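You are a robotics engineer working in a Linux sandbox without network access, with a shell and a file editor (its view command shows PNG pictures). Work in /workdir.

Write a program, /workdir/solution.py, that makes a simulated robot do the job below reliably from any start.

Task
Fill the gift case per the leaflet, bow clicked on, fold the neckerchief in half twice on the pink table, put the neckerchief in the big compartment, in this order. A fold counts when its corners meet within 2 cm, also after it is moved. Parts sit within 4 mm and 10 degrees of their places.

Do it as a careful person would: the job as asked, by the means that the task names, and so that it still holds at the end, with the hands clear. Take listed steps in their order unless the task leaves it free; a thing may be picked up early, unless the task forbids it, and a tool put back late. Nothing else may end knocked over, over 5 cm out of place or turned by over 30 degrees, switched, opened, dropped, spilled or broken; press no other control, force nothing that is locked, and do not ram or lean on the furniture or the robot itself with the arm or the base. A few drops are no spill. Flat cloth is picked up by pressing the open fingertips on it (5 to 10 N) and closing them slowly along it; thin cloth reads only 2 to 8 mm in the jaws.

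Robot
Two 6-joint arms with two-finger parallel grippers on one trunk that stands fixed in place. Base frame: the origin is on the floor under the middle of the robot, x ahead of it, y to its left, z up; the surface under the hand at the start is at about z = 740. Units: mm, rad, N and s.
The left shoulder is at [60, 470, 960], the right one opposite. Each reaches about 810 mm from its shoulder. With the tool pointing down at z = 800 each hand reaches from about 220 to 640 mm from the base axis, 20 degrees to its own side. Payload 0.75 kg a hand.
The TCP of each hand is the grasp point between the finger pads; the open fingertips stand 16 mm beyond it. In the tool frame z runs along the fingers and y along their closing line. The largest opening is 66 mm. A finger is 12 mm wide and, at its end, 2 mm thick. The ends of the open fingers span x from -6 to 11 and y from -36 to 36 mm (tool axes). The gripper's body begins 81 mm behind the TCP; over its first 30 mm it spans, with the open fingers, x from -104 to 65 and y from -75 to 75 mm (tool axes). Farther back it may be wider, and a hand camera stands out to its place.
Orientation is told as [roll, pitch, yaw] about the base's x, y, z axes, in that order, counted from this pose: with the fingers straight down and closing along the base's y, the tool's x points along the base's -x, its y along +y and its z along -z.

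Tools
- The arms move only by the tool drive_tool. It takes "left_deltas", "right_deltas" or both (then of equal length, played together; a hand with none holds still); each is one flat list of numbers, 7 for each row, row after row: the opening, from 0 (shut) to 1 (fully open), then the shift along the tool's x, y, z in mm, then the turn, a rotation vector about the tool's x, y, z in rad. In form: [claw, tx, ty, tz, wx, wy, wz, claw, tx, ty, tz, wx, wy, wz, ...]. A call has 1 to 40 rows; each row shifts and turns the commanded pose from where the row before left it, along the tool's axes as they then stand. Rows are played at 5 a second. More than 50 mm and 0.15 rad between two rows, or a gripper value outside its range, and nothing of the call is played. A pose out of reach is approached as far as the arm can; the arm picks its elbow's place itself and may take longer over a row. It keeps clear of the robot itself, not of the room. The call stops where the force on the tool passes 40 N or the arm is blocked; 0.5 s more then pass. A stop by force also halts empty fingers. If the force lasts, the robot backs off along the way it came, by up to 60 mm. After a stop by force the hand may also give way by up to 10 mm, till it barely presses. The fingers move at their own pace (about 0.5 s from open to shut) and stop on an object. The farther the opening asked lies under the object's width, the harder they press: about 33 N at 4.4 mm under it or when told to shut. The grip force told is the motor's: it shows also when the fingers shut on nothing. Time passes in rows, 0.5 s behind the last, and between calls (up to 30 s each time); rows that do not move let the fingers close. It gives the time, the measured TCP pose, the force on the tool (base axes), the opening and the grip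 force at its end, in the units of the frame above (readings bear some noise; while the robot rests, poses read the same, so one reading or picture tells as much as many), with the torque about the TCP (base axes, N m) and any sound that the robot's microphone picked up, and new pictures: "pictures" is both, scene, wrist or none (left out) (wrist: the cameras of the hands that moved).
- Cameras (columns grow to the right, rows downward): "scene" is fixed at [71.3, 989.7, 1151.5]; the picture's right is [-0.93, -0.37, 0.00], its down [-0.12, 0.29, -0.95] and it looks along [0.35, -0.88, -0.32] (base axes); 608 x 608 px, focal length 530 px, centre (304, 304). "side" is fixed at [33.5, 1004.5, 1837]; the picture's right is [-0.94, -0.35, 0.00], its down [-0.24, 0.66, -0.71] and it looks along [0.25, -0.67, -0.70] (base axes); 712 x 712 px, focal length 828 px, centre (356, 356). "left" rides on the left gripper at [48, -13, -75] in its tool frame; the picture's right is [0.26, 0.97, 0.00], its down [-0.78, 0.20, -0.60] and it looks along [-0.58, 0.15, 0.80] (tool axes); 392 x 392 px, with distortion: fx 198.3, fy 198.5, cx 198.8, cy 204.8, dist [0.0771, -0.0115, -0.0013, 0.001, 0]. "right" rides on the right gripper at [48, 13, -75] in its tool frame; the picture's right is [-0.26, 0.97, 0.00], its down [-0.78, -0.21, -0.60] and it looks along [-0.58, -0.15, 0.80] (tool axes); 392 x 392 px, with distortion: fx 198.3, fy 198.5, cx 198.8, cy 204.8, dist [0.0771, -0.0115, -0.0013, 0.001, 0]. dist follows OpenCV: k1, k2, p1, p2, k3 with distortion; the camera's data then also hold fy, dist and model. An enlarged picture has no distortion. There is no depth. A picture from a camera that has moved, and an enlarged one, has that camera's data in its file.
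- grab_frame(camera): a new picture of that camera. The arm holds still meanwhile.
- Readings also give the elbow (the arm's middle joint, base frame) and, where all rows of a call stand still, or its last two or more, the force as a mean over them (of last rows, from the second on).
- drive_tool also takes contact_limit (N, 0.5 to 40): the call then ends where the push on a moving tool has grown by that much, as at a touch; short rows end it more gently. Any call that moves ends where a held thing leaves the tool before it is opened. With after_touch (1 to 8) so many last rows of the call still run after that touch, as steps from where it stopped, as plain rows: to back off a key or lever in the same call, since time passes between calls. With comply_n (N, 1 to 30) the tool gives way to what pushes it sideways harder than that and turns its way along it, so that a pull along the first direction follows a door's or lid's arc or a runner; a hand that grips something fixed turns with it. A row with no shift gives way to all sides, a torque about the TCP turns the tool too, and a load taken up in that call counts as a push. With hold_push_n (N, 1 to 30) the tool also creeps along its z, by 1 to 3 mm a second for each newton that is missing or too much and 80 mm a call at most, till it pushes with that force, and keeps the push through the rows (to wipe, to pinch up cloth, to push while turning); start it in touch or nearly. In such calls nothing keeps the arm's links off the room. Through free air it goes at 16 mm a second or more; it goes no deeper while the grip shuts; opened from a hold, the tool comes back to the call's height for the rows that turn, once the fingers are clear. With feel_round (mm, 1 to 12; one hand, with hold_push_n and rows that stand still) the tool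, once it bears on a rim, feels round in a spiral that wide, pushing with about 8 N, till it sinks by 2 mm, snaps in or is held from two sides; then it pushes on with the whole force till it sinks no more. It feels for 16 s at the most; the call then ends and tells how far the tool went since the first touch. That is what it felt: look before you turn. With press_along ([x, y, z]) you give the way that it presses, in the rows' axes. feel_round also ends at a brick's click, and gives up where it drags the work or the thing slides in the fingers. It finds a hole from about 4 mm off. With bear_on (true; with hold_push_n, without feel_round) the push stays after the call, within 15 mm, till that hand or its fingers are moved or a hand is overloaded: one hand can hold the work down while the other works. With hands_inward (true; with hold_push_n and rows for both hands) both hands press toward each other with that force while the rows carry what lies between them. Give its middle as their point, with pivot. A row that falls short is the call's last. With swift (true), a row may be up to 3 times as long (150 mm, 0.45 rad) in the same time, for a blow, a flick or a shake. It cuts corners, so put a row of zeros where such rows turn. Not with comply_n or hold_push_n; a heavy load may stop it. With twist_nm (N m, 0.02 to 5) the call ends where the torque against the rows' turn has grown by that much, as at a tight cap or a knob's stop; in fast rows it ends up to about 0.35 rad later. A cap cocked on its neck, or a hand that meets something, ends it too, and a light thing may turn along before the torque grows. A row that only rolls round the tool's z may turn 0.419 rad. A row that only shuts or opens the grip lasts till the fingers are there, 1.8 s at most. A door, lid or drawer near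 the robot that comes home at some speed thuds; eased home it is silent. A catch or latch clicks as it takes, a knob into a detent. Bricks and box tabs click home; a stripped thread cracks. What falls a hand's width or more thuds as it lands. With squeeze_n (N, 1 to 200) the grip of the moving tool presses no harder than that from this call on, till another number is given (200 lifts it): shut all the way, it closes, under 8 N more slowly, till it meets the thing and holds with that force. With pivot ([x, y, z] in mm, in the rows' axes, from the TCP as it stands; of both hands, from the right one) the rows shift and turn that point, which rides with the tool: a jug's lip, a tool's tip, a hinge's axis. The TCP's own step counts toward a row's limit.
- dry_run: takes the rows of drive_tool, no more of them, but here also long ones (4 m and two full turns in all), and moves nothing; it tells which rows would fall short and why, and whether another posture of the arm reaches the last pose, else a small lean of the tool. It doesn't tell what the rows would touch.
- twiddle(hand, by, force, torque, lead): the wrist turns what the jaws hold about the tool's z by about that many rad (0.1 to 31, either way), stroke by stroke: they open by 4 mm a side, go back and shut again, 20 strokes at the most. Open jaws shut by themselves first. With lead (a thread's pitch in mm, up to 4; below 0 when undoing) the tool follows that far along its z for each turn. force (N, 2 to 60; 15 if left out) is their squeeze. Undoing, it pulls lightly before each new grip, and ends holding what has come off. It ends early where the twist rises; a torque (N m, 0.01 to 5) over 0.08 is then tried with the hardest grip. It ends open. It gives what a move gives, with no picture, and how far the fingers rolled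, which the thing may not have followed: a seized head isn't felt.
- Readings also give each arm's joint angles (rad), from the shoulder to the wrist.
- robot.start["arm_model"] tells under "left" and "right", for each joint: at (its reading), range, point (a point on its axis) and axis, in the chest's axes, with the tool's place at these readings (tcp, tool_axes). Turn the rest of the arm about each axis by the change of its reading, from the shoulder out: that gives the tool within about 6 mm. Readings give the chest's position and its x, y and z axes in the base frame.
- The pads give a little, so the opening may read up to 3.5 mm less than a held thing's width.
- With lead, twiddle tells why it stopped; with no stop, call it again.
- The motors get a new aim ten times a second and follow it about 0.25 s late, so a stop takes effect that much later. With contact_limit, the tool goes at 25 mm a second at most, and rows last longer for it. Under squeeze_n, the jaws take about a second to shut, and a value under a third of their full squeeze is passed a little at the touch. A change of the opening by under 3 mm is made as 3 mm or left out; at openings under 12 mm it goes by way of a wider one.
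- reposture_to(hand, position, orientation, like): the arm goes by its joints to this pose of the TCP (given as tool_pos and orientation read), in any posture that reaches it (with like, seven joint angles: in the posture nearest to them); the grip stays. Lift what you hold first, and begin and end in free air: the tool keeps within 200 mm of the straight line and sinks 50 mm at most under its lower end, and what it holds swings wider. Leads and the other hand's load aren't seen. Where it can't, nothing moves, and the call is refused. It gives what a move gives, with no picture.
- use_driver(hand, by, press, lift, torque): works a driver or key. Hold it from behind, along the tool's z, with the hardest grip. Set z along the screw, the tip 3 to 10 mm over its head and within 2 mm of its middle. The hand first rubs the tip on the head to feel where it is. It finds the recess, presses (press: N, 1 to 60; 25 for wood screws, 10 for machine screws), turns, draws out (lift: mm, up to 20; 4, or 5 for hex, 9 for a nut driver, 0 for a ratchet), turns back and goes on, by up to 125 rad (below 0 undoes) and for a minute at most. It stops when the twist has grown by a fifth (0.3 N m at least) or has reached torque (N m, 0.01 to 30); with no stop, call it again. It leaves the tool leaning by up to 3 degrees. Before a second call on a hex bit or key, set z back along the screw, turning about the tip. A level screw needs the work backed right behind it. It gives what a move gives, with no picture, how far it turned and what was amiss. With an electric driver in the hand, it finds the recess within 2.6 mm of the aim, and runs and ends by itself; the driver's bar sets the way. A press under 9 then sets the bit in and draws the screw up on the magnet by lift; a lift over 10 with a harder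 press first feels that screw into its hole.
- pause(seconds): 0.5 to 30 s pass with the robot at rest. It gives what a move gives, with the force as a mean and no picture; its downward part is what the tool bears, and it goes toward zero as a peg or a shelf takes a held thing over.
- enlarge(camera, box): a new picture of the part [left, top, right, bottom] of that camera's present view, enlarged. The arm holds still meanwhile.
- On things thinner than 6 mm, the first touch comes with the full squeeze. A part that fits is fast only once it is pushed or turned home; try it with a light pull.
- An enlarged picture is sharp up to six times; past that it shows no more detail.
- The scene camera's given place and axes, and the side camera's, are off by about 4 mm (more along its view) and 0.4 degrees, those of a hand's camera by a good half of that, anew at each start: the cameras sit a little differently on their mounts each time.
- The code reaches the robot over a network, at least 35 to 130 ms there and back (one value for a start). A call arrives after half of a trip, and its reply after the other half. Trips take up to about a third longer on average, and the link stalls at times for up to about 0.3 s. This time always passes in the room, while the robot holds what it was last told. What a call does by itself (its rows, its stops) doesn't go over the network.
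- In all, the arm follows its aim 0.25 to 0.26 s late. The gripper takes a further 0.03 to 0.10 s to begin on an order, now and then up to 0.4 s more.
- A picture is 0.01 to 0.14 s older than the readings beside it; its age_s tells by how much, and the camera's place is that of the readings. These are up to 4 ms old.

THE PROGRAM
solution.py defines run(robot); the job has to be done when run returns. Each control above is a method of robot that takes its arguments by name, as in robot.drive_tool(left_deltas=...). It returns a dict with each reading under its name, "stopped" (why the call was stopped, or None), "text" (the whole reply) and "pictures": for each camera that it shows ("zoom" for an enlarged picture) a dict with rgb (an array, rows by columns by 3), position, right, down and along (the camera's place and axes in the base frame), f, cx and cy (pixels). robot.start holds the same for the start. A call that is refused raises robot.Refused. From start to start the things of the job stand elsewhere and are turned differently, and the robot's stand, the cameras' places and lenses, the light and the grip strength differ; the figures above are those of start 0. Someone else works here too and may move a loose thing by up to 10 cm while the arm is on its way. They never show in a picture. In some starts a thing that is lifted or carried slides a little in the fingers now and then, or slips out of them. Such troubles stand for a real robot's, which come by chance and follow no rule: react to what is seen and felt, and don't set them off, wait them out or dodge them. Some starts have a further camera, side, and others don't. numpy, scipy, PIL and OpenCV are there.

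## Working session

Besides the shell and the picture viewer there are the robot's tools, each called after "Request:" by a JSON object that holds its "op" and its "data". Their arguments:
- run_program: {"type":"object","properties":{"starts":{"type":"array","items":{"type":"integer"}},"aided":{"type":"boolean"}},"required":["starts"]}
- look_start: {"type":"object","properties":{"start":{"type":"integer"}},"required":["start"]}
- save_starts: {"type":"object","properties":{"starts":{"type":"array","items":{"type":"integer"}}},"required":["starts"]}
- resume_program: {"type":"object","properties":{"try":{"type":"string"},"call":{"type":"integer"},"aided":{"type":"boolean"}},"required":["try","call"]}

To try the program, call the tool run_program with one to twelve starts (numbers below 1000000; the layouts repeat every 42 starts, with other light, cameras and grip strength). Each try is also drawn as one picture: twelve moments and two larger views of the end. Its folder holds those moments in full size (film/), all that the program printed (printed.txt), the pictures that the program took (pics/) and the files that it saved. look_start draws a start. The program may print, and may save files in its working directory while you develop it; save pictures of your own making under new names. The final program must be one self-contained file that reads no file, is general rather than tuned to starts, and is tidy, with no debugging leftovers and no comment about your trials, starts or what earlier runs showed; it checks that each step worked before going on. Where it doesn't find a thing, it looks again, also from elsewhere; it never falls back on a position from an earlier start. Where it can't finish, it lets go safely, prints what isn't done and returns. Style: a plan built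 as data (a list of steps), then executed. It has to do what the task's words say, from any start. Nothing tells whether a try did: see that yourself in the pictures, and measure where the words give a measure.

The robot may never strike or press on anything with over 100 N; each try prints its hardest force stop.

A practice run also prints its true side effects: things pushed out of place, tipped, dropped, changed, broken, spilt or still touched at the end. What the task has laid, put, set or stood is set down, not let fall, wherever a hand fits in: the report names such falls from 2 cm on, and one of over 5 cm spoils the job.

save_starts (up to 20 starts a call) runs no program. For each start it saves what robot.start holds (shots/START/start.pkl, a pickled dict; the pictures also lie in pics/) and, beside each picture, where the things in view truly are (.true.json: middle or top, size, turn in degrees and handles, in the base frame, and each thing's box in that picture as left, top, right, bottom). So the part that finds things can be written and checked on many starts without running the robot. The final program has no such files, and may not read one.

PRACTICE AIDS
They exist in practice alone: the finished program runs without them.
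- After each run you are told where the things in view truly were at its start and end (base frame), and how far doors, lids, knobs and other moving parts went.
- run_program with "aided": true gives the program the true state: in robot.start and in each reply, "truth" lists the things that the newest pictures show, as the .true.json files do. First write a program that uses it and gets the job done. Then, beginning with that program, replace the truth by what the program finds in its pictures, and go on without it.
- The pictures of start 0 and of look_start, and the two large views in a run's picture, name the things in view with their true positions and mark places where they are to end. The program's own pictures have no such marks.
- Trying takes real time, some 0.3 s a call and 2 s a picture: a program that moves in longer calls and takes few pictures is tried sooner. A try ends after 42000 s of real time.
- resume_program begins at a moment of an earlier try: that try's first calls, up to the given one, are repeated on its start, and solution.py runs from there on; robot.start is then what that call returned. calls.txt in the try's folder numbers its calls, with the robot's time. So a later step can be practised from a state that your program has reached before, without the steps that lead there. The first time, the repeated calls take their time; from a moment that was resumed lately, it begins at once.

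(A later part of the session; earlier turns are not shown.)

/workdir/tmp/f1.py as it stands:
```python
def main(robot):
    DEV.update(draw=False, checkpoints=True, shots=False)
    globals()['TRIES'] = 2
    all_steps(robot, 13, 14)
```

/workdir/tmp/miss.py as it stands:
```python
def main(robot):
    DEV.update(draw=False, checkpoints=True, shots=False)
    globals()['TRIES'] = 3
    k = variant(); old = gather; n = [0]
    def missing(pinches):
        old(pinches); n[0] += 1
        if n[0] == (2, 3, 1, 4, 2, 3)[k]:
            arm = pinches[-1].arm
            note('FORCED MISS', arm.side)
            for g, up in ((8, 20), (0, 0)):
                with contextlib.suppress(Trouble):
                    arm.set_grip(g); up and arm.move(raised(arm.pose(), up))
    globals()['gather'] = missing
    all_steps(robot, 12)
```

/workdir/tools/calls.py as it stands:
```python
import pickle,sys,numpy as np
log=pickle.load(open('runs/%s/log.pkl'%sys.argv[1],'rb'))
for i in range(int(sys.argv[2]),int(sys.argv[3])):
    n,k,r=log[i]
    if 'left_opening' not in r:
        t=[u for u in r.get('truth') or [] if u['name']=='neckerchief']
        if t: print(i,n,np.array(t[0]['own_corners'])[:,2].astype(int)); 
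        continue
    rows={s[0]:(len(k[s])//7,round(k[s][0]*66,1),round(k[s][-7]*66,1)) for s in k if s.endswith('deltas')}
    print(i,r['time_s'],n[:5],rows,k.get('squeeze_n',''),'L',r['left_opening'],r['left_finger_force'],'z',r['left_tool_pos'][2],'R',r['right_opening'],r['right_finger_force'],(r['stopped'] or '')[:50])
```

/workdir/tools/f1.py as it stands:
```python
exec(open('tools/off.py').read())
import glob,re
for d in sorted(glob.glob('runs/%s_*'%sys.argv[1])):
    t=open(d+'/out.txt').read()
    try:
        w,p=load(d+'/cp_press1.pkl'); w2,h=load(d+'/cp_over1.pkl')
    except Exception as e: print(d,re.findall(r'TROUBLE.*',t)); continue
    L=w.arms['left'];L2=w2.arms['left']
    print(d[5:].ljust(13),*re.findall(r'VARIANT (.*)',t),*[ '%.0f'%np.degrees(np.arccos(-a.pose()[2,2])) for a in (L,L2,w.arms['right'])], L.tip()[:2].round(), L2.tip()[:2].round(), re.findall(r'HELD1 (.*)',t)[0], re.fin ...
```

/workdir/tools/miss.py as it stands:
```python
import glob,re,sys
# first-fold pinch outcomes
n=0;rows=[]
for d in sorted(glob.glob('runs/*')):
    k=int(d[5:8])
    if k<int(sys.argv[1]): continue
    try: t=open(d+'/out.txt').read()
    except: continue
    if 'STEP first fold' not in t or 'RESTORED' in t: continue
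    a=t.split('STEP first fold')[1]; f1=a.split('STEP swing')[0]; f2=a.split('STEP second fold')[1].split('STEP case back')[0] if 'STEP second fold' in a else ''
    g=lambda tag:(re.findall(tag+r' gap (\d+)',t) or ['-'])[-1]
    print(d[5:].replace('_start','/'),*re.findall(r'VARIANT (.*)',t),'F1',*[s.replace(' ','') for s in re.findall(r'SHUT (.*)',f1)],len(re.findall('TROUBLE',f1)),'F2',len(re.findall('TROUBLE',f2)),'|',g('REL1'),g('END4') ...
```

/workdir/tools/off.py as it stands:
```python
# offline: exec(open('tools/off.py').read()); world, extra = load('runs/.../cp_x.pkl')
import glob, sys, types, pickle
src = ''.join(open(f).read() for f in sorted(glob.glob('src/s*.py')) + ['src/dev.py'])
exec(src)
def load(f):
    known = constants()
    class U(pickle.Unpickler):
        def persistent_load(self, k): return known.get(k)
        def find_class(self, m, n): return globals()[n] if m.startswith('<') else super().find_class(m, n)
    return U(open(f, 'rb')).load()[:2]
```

```bash
cd /workdir; python3 tools/f1.py 175; python3 tools/miss.py 175; grep -h COVER runs/175*/out.txt
```

```text
175_start101  25 34 2 [ 261. -169.] [ 410. -125.] [[0,-14,7]] [[-2,15,6]] [[4,-4,1],[2,5,0]]
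175_start114  26 29 1 [ 270. -177.] [ 400. -125.] [[-2,-11,5]] [[0,14,7]] [[-4,-6,5],[-4,6,1]]
175_start143  24 34 2 [ 264. -167.] [ 420. -123.] [[-1,-11,7]] [[0,12,5]] [[-4,-4,11],[-1,6,9]]
runs/175_start156 ['TROUBLE the arm was stopped', 'TROUBLE the neckerchief is not to be seen']
175_start185  25 30 2 [ 260. -169.] [ 407. -111.] [[0,-14,3]] [[-8,17,-8]] [[0,-6,16],[2,5,2]]
175_start198  27 31 2 [ 272. -171.] [ 414. -114.] [[-1,-12,6]] [[-6,17,-7]] [[-3,-7,6],[0,4,4]]
175/101 F1 [(1.7,15.2),(1.8,5.6)] 0 F2 0 | 6 - -
175/114 F1 [(1.7,10.3),(1.8,3.9)] 0 F2 0 | 9 - -
175/143 F1 [(1.7,21.4),(1.4,21.1)] 0 F2 0 | 12 - -
175/156 F1 [(1.8,14.6),(1.6,11.6)] 2 F2 0 | - - -
175/185 F1 [(1.6,11.8),(1.8,3.1)] 0 F2 0 | 17 - -
175/198 F1 [(1.7,15.4),(1.9,1.1)] 0 F2 0 | 10 - -
161 COVER1 [-1,0] [-4,-10,0,2]
191 COVER1 [5,8] [-7,-11,2,8]
161 COVER1 [2,10] [-5,-10,1,12]
164 COVER1 [-2,-1] [-12,-13,-3,0]
189 COVER1 [0,2] [-6,-10,0,1]
```

```bash
cd /workdir && tail -40 runs/175_start156/out.txt | cut -c1-220; ls runs/175_start156; wc -l src/*
```

```text
211 settle 1 [-0.6 -0.3 -0.4] [-5.  -5.7  1.7]
215 touch right [0.1 0.7 1.7] [-1.7 -2.5 -0.5] [-0.9  0.4  6.3]
229 CORNER right [[0,1,6]]
230 CORNER right [[-2,1,6]]
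238 CORNER left [[-6,-9,2]]
240 CORNER left [[-4,-9,2]]
244 settle 1 [ 0.7 -0.2 -0.9] [ 1.   3.9 -3.3]
247 touch right [2.  0.4 0.5] [-0.4  5.6  1.1] [-4.6 -1.  21.5]
255 settle 4 [  4.1 -12.5  22.8] [-53.9 -22.3  -3.8]
259 touch left [13.8 -5.9  1.4] [-3.7 -4.7 14.5] [-3.1  8.6  5. ]
259 CHECKPOINT press1 146
262 STOP ['stopped in row 10 (right hand): the force on the tool passed its limit at 56 N (the readings are from after the stop); the command']
first fold: the arm was stopped
262 TROUBLE the arm was stopped
269 PLACE [ 266.  -146.8]
282 candidate neckerchief [ 445.6 -303.4  740. ] -0.00 0.15
282 candidate neckerchief [ 442.6 -325.6  740. ] -0.04 0.31
282 candidate neckerchief [ 442.5 -325.7  740. ] -0.04 0.31
282 candidate neckerchief [ 373.9 -324.2  740. ] -0.07 0.56
282 STAGE [-58.8  -0.6] -4.59
287 settle 0 [-0.3  1.  -0.3] [ 5.5 -0.4  2.3]
290 touch right [ 0.2 -2.   1.2] [ 1.   2.9 -2.3] [-1.7 -1.2 10.9]
298 candidate neckerchief [ 440.9 -305.5  740. ] -0.00 0.41
298 candidate neckerchief [ 440.8 -305.5  740. ] -0.04 0.40
298 candidate neckerchief [ 440.8 -305.5  740. ] -0.04 0.41
298 candidate neckerchief [ 440.6 -305.5  740. ] -0.07 0.41
302 candidate gift case [397.9  64.3 740. ] -0.00 0.83
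306 candidate gift case [397.8  64.3 740. ] -0.00 0.83
309 candidate gift case [397.8  64.3 740. ] -0.00 0.89
312 candidate gift case [397.9  64.3 740. ] -0.00 0.77
315 candidate gift case [397.9  64.3 740. ] -0.00 0.86
318 candidate gift case [397.9  64.3 740. ] -0.00 0.89
318 candidate neckerchief [ 474.5 -306.2  740. ] 0.17 0.26
318 candidate neckerchief [ 440.5 -305.8  740. ] 0.17 0.35
318 candidate neckerchief [ 506.9 -304.7  740. ] 0.15 0.31
318 candidate neckerchief [ 474.9 -304.2  740. ] 0.14 0.27
first fold: the neckerchief is not to be seen
318 TROUBLE the neckerchief is not to be seen
318 FAILED first fold
real 603.8980672359467 cpu 29.726747867
calls.txt
cp_press1.pkl
cp_step0.pkl
cp_step1.pkl
cp_step13.pkl
film
film.png
log.pkl
moves.pkl
out.txt
pics
printed.txt
s01.jpg
s02.jpg
s03.jpg
s04.jpg
s05.jpg
s06.jpg
s07.jpg
s08.jpg
s09.jpg
s10.jpg
solution.py
   225 src/dev.py
   126 src/s1_geometry.py
   155 src/s2_shapes.py
   125 src/s3_belief.py
   325 src/s4_vision.py
   154 src/s5_arm.py
   130 src/s6_world.py
   105 src/s7_routes.py
   180 src/s8_parts.py
   337 src/s9_assembly.py
   110 src/sa_sight.py
   210 src/sb_cloth.py
   242 src/sc_folding.py
    83 src/sd_case.py
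    62 src/sz_plan.py
  2569 total
```

```bash
cd /workdir && cat src/sb_cloth.py
```

```text
# ---------------------------------------------------------------------------------------------
# Sliding, pinching and carrying the cloth
# ---------------------------------------------------------------------------------------------

LEANS = np.arange(0, 0.9, 0.01)


def on_top(pose, height=0.0, opening=20.0):
    """The tool pose with its lowest fingertip at that height."""
    return raised(pose, height - apply(pose, finger_points(opening))[:, 2].min())


def press_on(arm, pose, force, thickness, level=TABLE_Z):
    """Sets the fingertips on cloth of that thickness; the touch tells how high the hand truly is."""
    arm.settle(raised(pose, 6), 1.5)
    arm.move(raised(pose, thickness - 1.2), step=3)
    arm.push(-force * UP)
    arm.tool.feel_height(arm.tip(), (on_top(arm.pose(), level + thickness, arm.grip) - arm.pose())[2, 3])
    note("touch", arm.side, (arm.pose() - pose)[:3, 3], turn_of(inv(pose) @ arm.pose()) * 1e3, arm.force)  # DEV


def room_round(world, pose, enough):
    """How far the cloth at that pose would be from the other things."""
    edges = apply(raised(pose, 2), surface_points(world.cloth.shape, 10))
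    return min([enough] + [shape.distances(apply(inv(place), edges)).min() for shape, place in world.scene(world.cloth)[2:]])


def sliding_way(world, goal):
    """The cloth's poses on its way to the goal; it first backs off from what it would be pushed against."""
    start = world.cloth.pose()
    turns = [frame((-back, 0, 0)) @ start for back in (0, 20, 40, 60)]
    turn = best_of(turns, lambda turn: min(room_round(world, pose, 4) for pose in between(goal, turn, 8)), 4)
    return [start] + line(start, turn, 6) + line(turn, goal, 6, 0.04)


def slide(world, arm, goal, spot=(0, 0, 0)):
    """Moves the cloth over what it lies on, with the open fingertips pressed on a spot of it."""
    way, room = sliding_way(world, goal), Room(world, arm, [world.cloth], alone=True)

    def cost(hand):
        poses = [pose @ hand for pose in way[::6] + [goal]]
        effort = sum(strain(arm, pose, 30) for pose in poses)
        return effort if effort < np.inf and min(map(room.arm_gap, poses)) > 10 else np.inf

    hand = min((on_top(hand_at(spot, yaw, lean)) for yaw in spins(8) for lean in (0, 0.3, -0.3, 0.6, -0.6)), key=cost)
    if cost(hand) == np.inf:
        raise Trouble("the neckerchief is out of reach")
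    make_way(world, arm)
    arm.grip = FULL_OPENING
    travel(world, arm, within_reach(arm, raised(way[0] @ hand, 50)))
    press_on(arm, way[0] @ hand, 2, 0.7, goal[2, 3])
    arm.push(-2 * UP, [pose @ hand for pose in way[1:]])
    arm.move(within_reach(arm, raised(arm.pose(), 60)), step=12)
    world.cloth.put(None, goal, on_table(6, 0.08))


def smooth(world, arm, spot, tilt=0.013):
    """One fingertip holds the cloth down at the spot; the other, a little higher, strokes it out along the spot's x."""
    hand, openings = frame(turn=(0, -tilt, 0)) @ hand_at((0, 0, 0), -QUARTER), np.linspace(7, 64, 15)
    path = [spot @ frame((opening / 2, 0, tilt * opening / 2)) @ hand for opening in openings]
    make_way(world, arm)
    arm.grip = openings[0]
    travel(world, arm, raised(path[0], 40))
    press_on(arm, path[0], 3, 2, spot[2, 3])
    arm.push(-3 * UP, path, openings)
    arm.move(raised(arm.pose(), 60))


def lay_ready(world, arm, goal, point, will_do=lambda: True):
    """Slides the cloth till a point of it, given in half lengths and widths, lies at the goal."""
    cloth = world.cloth
    for _ in range(5):
        look_at_cloth(world, arm)
        offset = frame(cloth.shape.high * (*point, 0))
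        miss = inv(goal) @ cloth.pose() @ offset
        note("STAGE", miss[:2, 3], np.degrees(turn_of(miss)[2]))  # DEV
        if norm(miss[:2, 3]) < 10 and abs(turn_of(miss)[2]) < 0.08 and will_do():
            return
        slide(world, arm, goal @ inv(offset) @ yawed(-0.12 * turn_of(miss)[2]))  # it turns less than the hand
    raise Trouble("the neckerchief does not come to lie right")


def lean_into_reach(arm, pose):
    """The pose, leaned about its fingertips towards or away from the shoulder as little as it takes."""
    tip = apply(pose, FINGERTIP)
    axis = unit(np.cross(tip - SHOULDERS[arm.side], UP))
    leans = sorted(np.r_[LEANS, -LEANS[1:25]], key=abs)
    return best_of((frame(tip, axis * lean) @ frame(-tip) @ pose for lean in leans), arm.leeway, 0.07)


def carry(goals, step=10.0, learn=0.0):
    """Takes the hands to their goals together, the fingertips in straight lines."""
    for _ in range(3):
        count, paths = max(len(line(arm.pose(), goal, step)) for arm, goal in goals.items()), {}
        for arm, goal in goals.items():
            tips = between(arm.pose() @ frame(FINGERTIP), goal @ frame(FINGERTIP), count)
            paths[arm] = [arm.tool.readings_at(lean_into_reach(arm, tip @ frame(-FINGERTIP))) for tip in tips]
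        try:
            return drive(paths, {}, learn)
        except Slipped:
            note("CARRY STOP", [arm.tool.opening for arm in goals])  # DEV
            continue
    raise Trouble("the cloth keeps slipping")


def carry_cloth(goals, step=10.0, learn=0.0):
    """Jaws that hold the cloth may creep shut as their pads give; those that lose it snap shut."""
    before = {arm: arm.tool.opening for arm in goals}
    carry(goals, step, learn)
    if any(arm.tool.opening < min(opening - 1, 0.2) for arm, opening in before.items()):
        raise Trouble("the neckerchief has slipped out")


class Pinch:
    """A hold on an edge of the cloth, at a frame whose x points inwards.  The hand is given in that frame."""
    OUTSIDE = 7

    def __init__(self, arm, edge, hand, opening, layers, creep=0.5, tilt=0.17):
        self.arm, self.edge, self.hand, self.opening = arm, edge, hand, opening
        self.layers, self.creep, self.tilt = layers, creep, tilt
        self.force = 12 + 10 * norm(hand[:2, 2]) * (layers == 1)  # leaning fingers ride over one layer more easily

    def spot(self, opening=0.0):
        """Where the middle between the fingers is while they close."""
        return self.edge @ frame((self.opening / 2 - self.OUTSIDE + self.creep * (self.opening - opening) / 2, 0, 0))

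    def stroke(self, opening):
        """The hand tilts as it closes, so that the outer finger stays on the table and sweeps up all layers."""
        width = max(opening, 8)
        tilt = min((1 + 0.5 * self.layers - 0.7 * width / self.opening) / width, self.tilt)
        return on_top(self.spot(width) @ frame(turn=(0, -tilt, 0)) @ self.hand, TABLE_Z + 0.2, width)

    def above(self, height):
        return raised(self.spot(self.opening) @ self.hand, height)

    def pin(self):
        """Shifts the push to the inner finger, so that the cloth stays put under it."""
        pose = self.spot(self.opening) @ frame(turn=(0, 0.005, 0)) @ self.hand
        self.arm.push(-self.force * UP, [on_top(pose, TABLE_Z + 1, self.opening)])


def holding(arm):
    return not arm.grip and arm.tool.opening > (0.15 if arm.squeeze > 1 else 1.3)


def gather(pinches):
    """Closes the fingers slowly along the table.  The robot may stop when the cloth slides past them: they go on."""
    for _ in range(4):
        opening = max(pinch.arm.tool.opening for pinch in pinches)
        openings, paths = np.r_[np.linspace(opening, 0, int(opening / 3) + 2)[1:], 0], {}
        for pinch in pinches:
            paths[pinch.arm] = [pinch.arm.bent(pinch.arm.tool.readings_at(pinch.stroke(gap)), -pinch.force * UP)
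                                for gap in openings]
        with contextlib.suppress(Slipped):
            drive(paths, dict.fromkeys(paths, openings * (openings > 9)), squeeze_n=200)
            note("SHUT", [(arm.tool.opening, arm.squeeze) for arm in paths])  # DEV
            return play(dict.fromkeys(paths, [[0] * 7] * 4), squeeze_n=15)
    raise Trouble("the cloth keeps slipping")


def pick_up(pinches):
    """Pinches the cloth and lifts it a little; tells whether it is held.

    Of two layers the crease is taken first: that raises the loose edges, so that the other hand gets both.
    """
    carry({pinch.arm: pinch.above(25) for pinch in pinches}, 15)
    for pinch in pinches:
        press_on(pinch.arm, pinch.stroke(pinch.opening), 12, 0.2)
    checkpoint(DEV["world"], "press%d" % pinches[0].layers, pinches)  # DEV
    in_turn = pinches[0].layers == 2
    if in_turn:
        pinches[0].pin()
    for group in [pinches[1:], pinches[:1]] if in_turn else [pinches]:
        gather(group)
        carry({pinch.arm: pinch.spot() @ frame((0, -3 * pinch.arm.sign, 28)) @ pinch.hand for pinch in group}, 5)
        held(DEV["world"], "UP" + group[0].arm.side[0], pinches[0].edge, [pinches[0].arm])  # DEV
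        if not all(holding(pinch.arm) for pinch in group):
            release([pinch.arm for pinch in pinches], group[0].opening)
            return False
    for pinch in pinches:
        if not pinch.arm.in_step:
            pinch.arm.resync()
    note("TEST", [pinch.arm.side[0] for pinch in pinches], [(pinch.arm.tool.opening, pinch.arm.squeeze) for pinch in pinches])  # DEV
    return True


def release(arms, opening):
    """Lets the pleats go without spreading them, and draws the fingers off along their length."""
    for arm in arms:
        arm.grip = opening
    play({arm: [[opening / FULL_OPENING] + [0] * 6] * 2 for arm in arms})
    for length, step in ((25, 3), (85, 15)):
        carry({arm: arm.pose() @ frame((0, 0, -length)) for arm in arms}, step)


def put_cloth_down(world):
    """Lowers the hands that are shut on the cloth as far as there is room, and lets it go."""
    rooms = {arm: Room(world, arm, [world.cloth], alone=True) for arm in world.arms.values()
             if not arm.grip and not arm.held}

    def can_sink(arm, drop):
        pose = lean_into_reach(arm, raised(arm.pose(), -drop))
        return min(rooms[arm].gap(apply(pose, FINGER_POINTS)), rooms[arm].arm_gap(pose)) > 5

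    if any(holding(arm) and arm.tool.opening < 8 for arm in rooms):
        drop = next(drop for drop in itertools.count(0, 5) if not all(can_sink(arm, drop + 5) for arm in rooms))
        carry({arm: raised(arm.pose(), -drop) for arm in rooms})
        release(rooms, 16)
```

```bash
cd /workdir && cat src/sc_folding.py
```

```text
# ---------------------------------------------------------------------------------------------
# Folding the cloth and putting it away
# ---------------------------------------------------------------------------------------------

class Fold:
    """Both hands take the near edge, so far in from its ends, and lay it on the far edge.

    They land off that by (x, y), since the pleats between the fingers unroll when they are let go;
    the leaning left hand gathers less, and goes farther by its lead.
    A hem of two layers stays curled: its open end is tipped forward as it lands, and then smoothed out.
    """

    def __init__(self, layers, opening, insets, landing, lead=0):
        self.layers, self.opening, self.insets = layers, opening, insets
        self.landing, self.lead, self.curls = landing, lead, layers > 1


def edge_hand(arm, lean):
    """In the cloth's frame: the hand that closes along x, with its camera on the left, leaning to its own side."""
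    return on_top(hand_at((0, 0, 0), -QUARTER, arm.sign * lean))


def first_in_reach(pinches, others=(), margin=0.1):
    """The first of the pinches that is in reach and keeps clear of the hands at the others."""
    hands = [arm_points(other.arm, other.above(0)) for other in others]
    for pinch in pinches:
        if pinch.arm.leeway(pinch.above(30)) > margin and pinch.arm.leeway(pinch.stroke(0)) > -0.07 and all(
                ARM_SHAPES[5].distances(apply(inv(pinch.above(height)), points)).min() > 24
                for points in hands for height in (0, 25)):
            return pinch
    raise Trouble("the neckerchief is out of reach")


def edge_pinches(fold, corners):
    """The least leaning pinches at the two corners, the right one first; that one rather tilts less than leans."""
    pinches = {}
    for arm in sorted(corners, key=lambda arm: arm.sign):
        edge = corners[arm] @ frame((0, -arm.sign * fold.insets[arm.side], 0))
        tilts, margin = ((0.17, 0.14, 0.11), 0.055) if arm.side == "right" else ((0.17,), 0.1)
        options = (Pinch(arm, edge, edge_hand(arm, lean), fold.opening, fold.layers, tilt=tilt)
                   for lean in LEANS for tilt in tilts)
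        pinches[arm] = first_in_reach(options, pinches.values(), margin)
    return pinches


def near_corners(world, pose):
    return {arm: pose @ frame(world.cloth.shape.high * (-1, arm.sign, 0)) for arm in world.arms.values()}


def measure_corners(world, fold, heights):
    """Each hand measures its corner of the near edge, from ever closer by."""
    corners = near_corners(world, world.cloth.pose())
    for arm, height in itertools.product(edge_pinches(fold, corners), heights):
        lookout = frame((0, 30 * min(arm.sign, 0), 0)) @ edge_pinches(fold, corners)[arm].above(height)
        arm.grip = fold.opening
        travel(world, arm, lean_into_reach(arm, lookout))
        corners[arm] = find_corner(world, arm, corners[arm], (-1, arm.sign), 0.9 * height)
        near(world, "CORNER " + arm.side, corners[arm])  # DEV
    return corners


def smooth_near_edge(world):
    """Strokes out the pleat that a pinch has left."""
    x, y, _ = world.cloth.shape.high
    for along in (0, 16 - y, y - 16):
        smooth(world, world.arms["right"], world.cloth.pose() @ frame((62 - x, along, 0), (0, 0, np.pi)))


def take_near_edge(world, fold):
    for heights in ((50,), (110, 50), (110, 50)):
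        pinches = edge_pinches(fold, measure_corners(world, fold, heights))
        if pick_up(list(pinches.values())):
            held(world, "HELD", world.cloth.pose(), pinches)  # DEV
            return pinches
        note("RETRY pinch")  # DEV
        smooth_near_edge(world)
    raise Trouble("the fingers get no hold of the neckerchief")


class Hem:
    """The edge that both hands hold.  Its way is told from the place where it is to land."""

    def __init__(self, world, fold, pinches):
        right, left = (pinch.spot() for pinch in pinches.values())
        self.world, self.fold = world, fold
        self.place, self.half = between(left, right, 2)[0], norm((left - right)[:3, 3]) / 2
        self.hands = {arm: pinch.hand for arm, pinch in pinches.items()}
        self.reach, self.tipped = self.half + fold.insets["right"], False

    def pose(self, arm, x, y, z):
        """The hand at its end of the hem, turned a little if it has to keep clear of the case."""
        room = Room(self.world, arm, [self.world.cloth], alone=True)
        spot = self.place @ frame((x + self.fold.lead * (arm.side == "left"), y + arm.sign * (self.half + 1), z))
        hand = on_top(frame(turn=(0, 0.7 * (self.tipped and arm.side == "right"), 0)) @ self.hands[arm])
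        poses = [spot @ yawed(turn) @ hand for turn in (0, 0.08, -0.08, 0.16, -0.16, 0.3, -0.3)]
        return best_of(poses, lambda pose: room.arm_gap(lean_into_reach(arm, pose)), 15)

    def go(self, x, y, z, step=10.0, learn=0.0):
        (carry_cloth if z > 30 else carry)({arm: self.pose(arm, x, y, z) for arm in self.hands}, step, learn)

    def far_corners(self, behind):
        """Where the hands' cameras see the far corners.  One that is covered is taken to lie under the landing place."""
        for arm in self.hands:
            corner = self.place @ frame((0, arm.sign * self.reach, 0))
            with contextlib.suppress(Trouble):
                corner = find_corner(self.world, arm, corner, (1, arm.sign), behind)
            yield corner

    def aim(self, behind):
        """Follows the far corners, which creep along while the cloth is lifted."""
        right, left = self.far_corners(behind)
        turn = np.clip(heading((inv(right) @ left)[:, 3]) - QUARTER, -0.2, 0.2)
        self.place = right @ yawed(turn) @ frame((0, self.reach, 0))
        near(self.world, "SEEN left", left), near(self.world, "SEEN right", right)  # DEV

    def land(self):
        """From high up, lays the lower half out and the upper on it; tells whether the far edge has stayed put."""
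        x, y = self.fold.landing
        for behind, height in ((60, 174), (90, 168)):
            self.aim(behind)
            self.go(-177, 0, height)
        self.go(x - 101, 0, 135)
        self.go(x - 51, y, 100, 8, 0.7)
        self.aim(25)
        self.tipped = self.fold.curls
        self.go(x - 16, y, 54, 8, 0.7)
        self.go(x - 2, y, 24, 6, 0.7)
        checkpoint(self.world, "over%d" % self.fold.layers, self)  # DEV
        self.go(x, y, 2.5 + 1.2 * self.fold.layers)
        hem_result(self.world, "LAND", self)  # DEV
        self.tipped = False
        ahead = [(inv(self.place) @ corner)[0, 3] for corner in self.far_corners(45)]
        note("COVER%d" % self.fold.layers, ints(ahead), true(self.world) is not None and ints(apply(inv(self.place), DEV["corners"])[:, 0]))  # DEV
        return max(ahead) < 10.5


def lay_over(world, hem):
    """Lifts the hem high, so that the far edge creeps into reach, and lays it on that edge."""
    aside = np.clip(apply(inv(hem.place), world.case.pose()[:3, 3] + (20, -166, 0))[1] - hem.half, -40, 40)
    for height in (50, 120, 210):
        hem.go(0, aside * (height > 50), height)
    hem.place = hem.place @ frame((130, aside, 0))
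    for tries_left in (2, 1, 0):
        if hem.land() or not tries_left:
            break
        note("RETRY landing")  # DEV
        for x, height in ((-40, 54), (-130, 150), (-130, 210)):
            hem.go(x, 0, height)
    release(hem.hands, 7)
    hem_result(world, "REL", hem)  # DEV
    world.cloth.layers *= 2
    world.cloth.put(None, hem.place @ frame((-80, 0, 0), (0, 0, 0 if hem.fold.curls else QUARTER)), np.zeros(6))
    if hem.fold.curls:
        smooth(world, world.arms["right"], hem.place @ frame((*hem.fold.landing, 0)) @ frame((-23, -hem.half - 3, 0)))
        hem_result(world, "END", hem)  # DEV


def beside_case(world, x, y, gap):
    """A place on the table, moved sideways as far as the gap to the case's middle and the table's edge demand."""
    return x, np.clip(y, *(world.case.pose()[1, 3] - gap - (185, 0))), TABLE_Z


def room_behind(world, fold, pose):
    """How much nearer to the robot's stand the hands could come when they pinch the cloth at that pose."""
    hands = []
    for arm, pinch in edge_pinches(fold, near_corners(world, pose)).items():
        hand = pinch.stroke(pinch.opening)
        hands += [hand, link_frames(arm.side, arm.tool.readings_at(hand))[-1]]
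    return min(STAND.distances(apply(hand, ARM_POINTS[5])).min() for hand in hands) - 12


def folding_place(world, fold):
    """Where the near left corner is to lie: turned to the left arm and well out, as far as the leaflet allows."""
    def room(corner):
        pose = corner @ frame(world.cloth.shape.high * (1, -1, 0))
        behind = room_behind(world, fold, pose)
        return behind > 5, min(room_round(world, frame((-20, 0, 0)) @ pose, 32) - 20, behind)

    return max((frame(beside_case(world, 286 - 2.5 * k, -145, 211), (0, 0, max(0.22 - 0.02 * k, 0.03))) for k in range(16)),
               key=room)


def fold_cloth(world, fold):
    cloth, arm = world.cloth, world.arms["right"]
    if cloth.layers == fold.layers:
        note("PLACE", folding_place(world, fold)[:2, 3])  # DEV
        lay_ready(world, arm, folding_place(world, fold), (-1, 1), lambda: room_behind(world, fold, cloth.pose()) > 0)
        lay_over(world, Hem(world, fold, take_near_edge(world, fold)))
    look_at_cloth(world, arm)
    checkpoint(world, "fold%d" % fold.layers)  # DEV


def swing_round(world):
    """Draws the far end of the strip round, so that it can be turned without meeting the case."""
    slide(world, world.arms["right"], frame(beside_case(world, world.cloth.pose()[0, 3] + 35, -270, 336)), (120, -15, 0))


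def compartment(world):
    """The frame at the middle of the big compartment's floor whose x points to the folding place."""
    return world.case.pose() @ frame((28, 0, FLOOR), (0, 0, -QUARTER))


def stow_cloth(world):
    """Takes the packet by its last crease and draws it over the wall, so low that it stays flat."""
    cloth, middle, right = world.cloth, compartment(world), world.arms["right"]
    arm = right if distance(right, middle) < 692 else world.arms["left"]
    lay_ready(world, right, middle @ frame((157, 0, -FLOOR)), (-1, 0))
    result(world, "FLAT", cloth.pose())  # DEV
    checkpoint(world, "ready")  # DEV
    crease = cloth.pose() @ frame((-cloth.shape.high[0], 0, 0))
    pinch = first_in_reach(Pinch(arm, crease, on_top(hand_at((0, 0, 0), QUARTER, lean)), 34, 3, 0.7) for lean in LEANS)
    make_way(world, arm)
    arm.grip = pinch.opening
    travel(world, arm, lean_into_reach(arm, pinch.above(60)))
    if not pick_up([pinch]):
        raise Trouble("the fingers get no hold of the neckerchief")
    carry_cloth({arm: middle @ frame((135, 0, 56)) @ pinch.hand}, 8)
    for x, z in ((75, 52), (20, 39), (max(-42, distance(arm, middle) - 716), 10)):
        carry({arm: middle @ on_top(hand_at((x, 0, 0), QUARTER), z)}, 8)
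        note("GAP", filled(world, arm))  # DEV
    release([arm], 16)
    cloth.put(None, middle, np.zeros(6))
    result(world, "INCASE", middle)  # DEV


def centre_cloth(world):
    """Sees to it that the packet lies on the compartment's floor, clear of the walls."""
    middle = compartment(world)
    arm = nearer_arm(world, middle)
    points = apply(inv(middle), silhouette(world, list(views_of_cloth(world, arm)), middle[2, 3])[0]) * (1, 1, 0)
    inside = points[abs(points).max(1) < 90]
    if len(inside) < 1500:
        raise Trouble("it does not lie in the compartment")
    miss = (points.min(0) + points.max(0)) / 2
    note("INSIDE", points.min(0), points.max(0), len(inside))  # DEV
    if norm(miss) > 24 or len(inside) < 3200:
        world.cloth.put(None, middle @ frame(miss), np.zeros(6))
        slide(world, arm, middle, inside.mean(0) - miss)
        result(world, "SLID", middle)  # DEV
        raise Trouble("it lay against a wall")
```

```bash
cd /workdir && cat runs/175_start156/out.txt | cut -c1-200 | head -60; python3 tools/calls.py 175_start156 240 264 | cut -c1-260
```

```text
0 STEP look round
0 CHECKPOINT step0 0
0 candidate gift case [420.1  40.6 740. ] 0.10 0.92
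0 candidate gift case [420.4  38.3 740. ] 0.07 0.92
0 candidate gift case [420.1  40.5 740. ] 0.10 0.92
0 candidate gift case [420.4  38.3 740. ] 0.07 0.92
0 candidate gift case [420.1  40.6 740. ] 0.10 0.92
0 candidate gift case [420.4  38.3 740. ] 0.07 0.92
8 candidate gift case [417.3  40.1 740. ] -0.00 0.79
12 candidate gift case [417.6  40.3 740. ] -0.00 0.84
15 candidate gift case [415.8  40.1 740. ] -0.00 0.88
18 candidate gift case [415.9  40.1 740. ] -0.00 0.75
21 candidate gift case [415.3  40.  740. ] -0.00 0.87
24 candidate gift case [415.6  40.  740. ] -0.00 0.89
32 candidate gift case [414.5  40.1 740. ] -0.00 0.58
32 candidate gift case [415.5  39.7 740. ] -0.04 0.58
32 candidate gift case [413.9  40.6 740. ] -0.04 0.73
32 candidate gift case [413.9  40.6 740. ] -0.07 0.73
36 candidate gift case [411.9  39.6 740. ] -0.00 0.77
39 candidate gift case [413.3  40.5 740. ] -0.00 0.81
41 candidate gift case [413.5  40.6 740. ] -0.00 0.83
44 candidate gift case [413.5  40.6 740. ] -0.00 0.85
48 candidate gift case [413.5  40.7 740. ] -0.00 0.90
48 candidate leaflet [676.5  58.1 740. ] 0.21 0.78
48 candidate leaflet [678.4  58.  740. ] 0.19 0.79
48 candidate leaflet [675.1  55.7 740. ] 0.19 0.79
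48 candidate leaflet [679.8  60.3 740. ] 0.18 0.82
48 candidate long rack [415.9 198.9 740. ] 0.16 0.80
48 candidate long rack [407.4 198.3 740. ] 0.13 0.77
48 candidate long rack [464.8 213.8 740. ] 0.12 0.57
48 candidate long rack [424.6 199.5 740. ] 0.12 0.77
48 candidate short rack [287.6 311.8 740. ] 0.18 0.80
48 candidate short rack [287.9 317.5 740. ] 0.13 0.80
48 candidate short rack [287.4 306.1 740. ] 0.13 0.80
48 candidate short rack [436.8 243.3 740. ] 0.09 0.09
48 candidate neckerchief [ 435.  -303.4  740. ] 0.22 0.76
48 candidate neckerchief [ 436.5 -306.2  740. ] 0.16 0.76
48 candidate neckerchief [ 418.  -310.2  740. ] 0.16 0.60
48 candidate neckerchief [ 434.2 -300.6  740. ] 0.16 0.76
48 candidate soap box [352.7 387.2 779. ] 0.20 0.85
48 candidate soap box [352.7 381.4 779. ] 0.10 0.84
48 candidate soap box [356.1 388.5 779. ] 0.20 0.39
48 candidate soap box [353.1 403.4 759. ] 0.11 0.34
48 candidate soap box [353.3 403.3 759. ] 0.11 0.34
48 candidate soap box [370.  395.2 759. ] 0.08 0.39
48 candidate soap box [370.  395.2 759. ] 0.08 0.38
48 candidate incense box [601.9 329.6 779. ] 0.24 0.87
48 candidate incense box [600.7 331.  779. ] 0.24 0.45
48 candidate incense box [620.5 335.3 759. ] 0.14 0.40
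48 candidate incense box [620.4 335.3 759. ] 0.14 0.41
48 candidate incense box [610.5 313.  759. ] 0.12 0.52
48 candidate incense box [610.5 313.1 759. ] 0.12 0.53
48 candidate rose water bottle [484.6 292.7 785. ] 0.15 0.93
48 candidate rose water bottle [485.1 291.3 759. ] 0.08 0.25
48 candidate rose water bottle [486.9 267.9 759. ] 0.08 0.31
48 candidate rose water bottle [509.4 304.  759. ] 0.06 0.27
48 candidate rose water bottle [480.6 292.2 759. ] 0.05 0.21
48 candidate amber oil bottle [447.2 468.8 785. ] 0.13 0.91
48 candidate amber oil bottle [442.  476.2 759. ] 0.08 0.26
48 candidate amber oil bottle [456.8 446.9 759. ] 0.08 0.34Traceback (most recent call last):
  File "/workdir/tools/calls.py", line 4, in <module>
    n,k,r=log[i]
          ~~~^^^
IndexError: list index out of range
```

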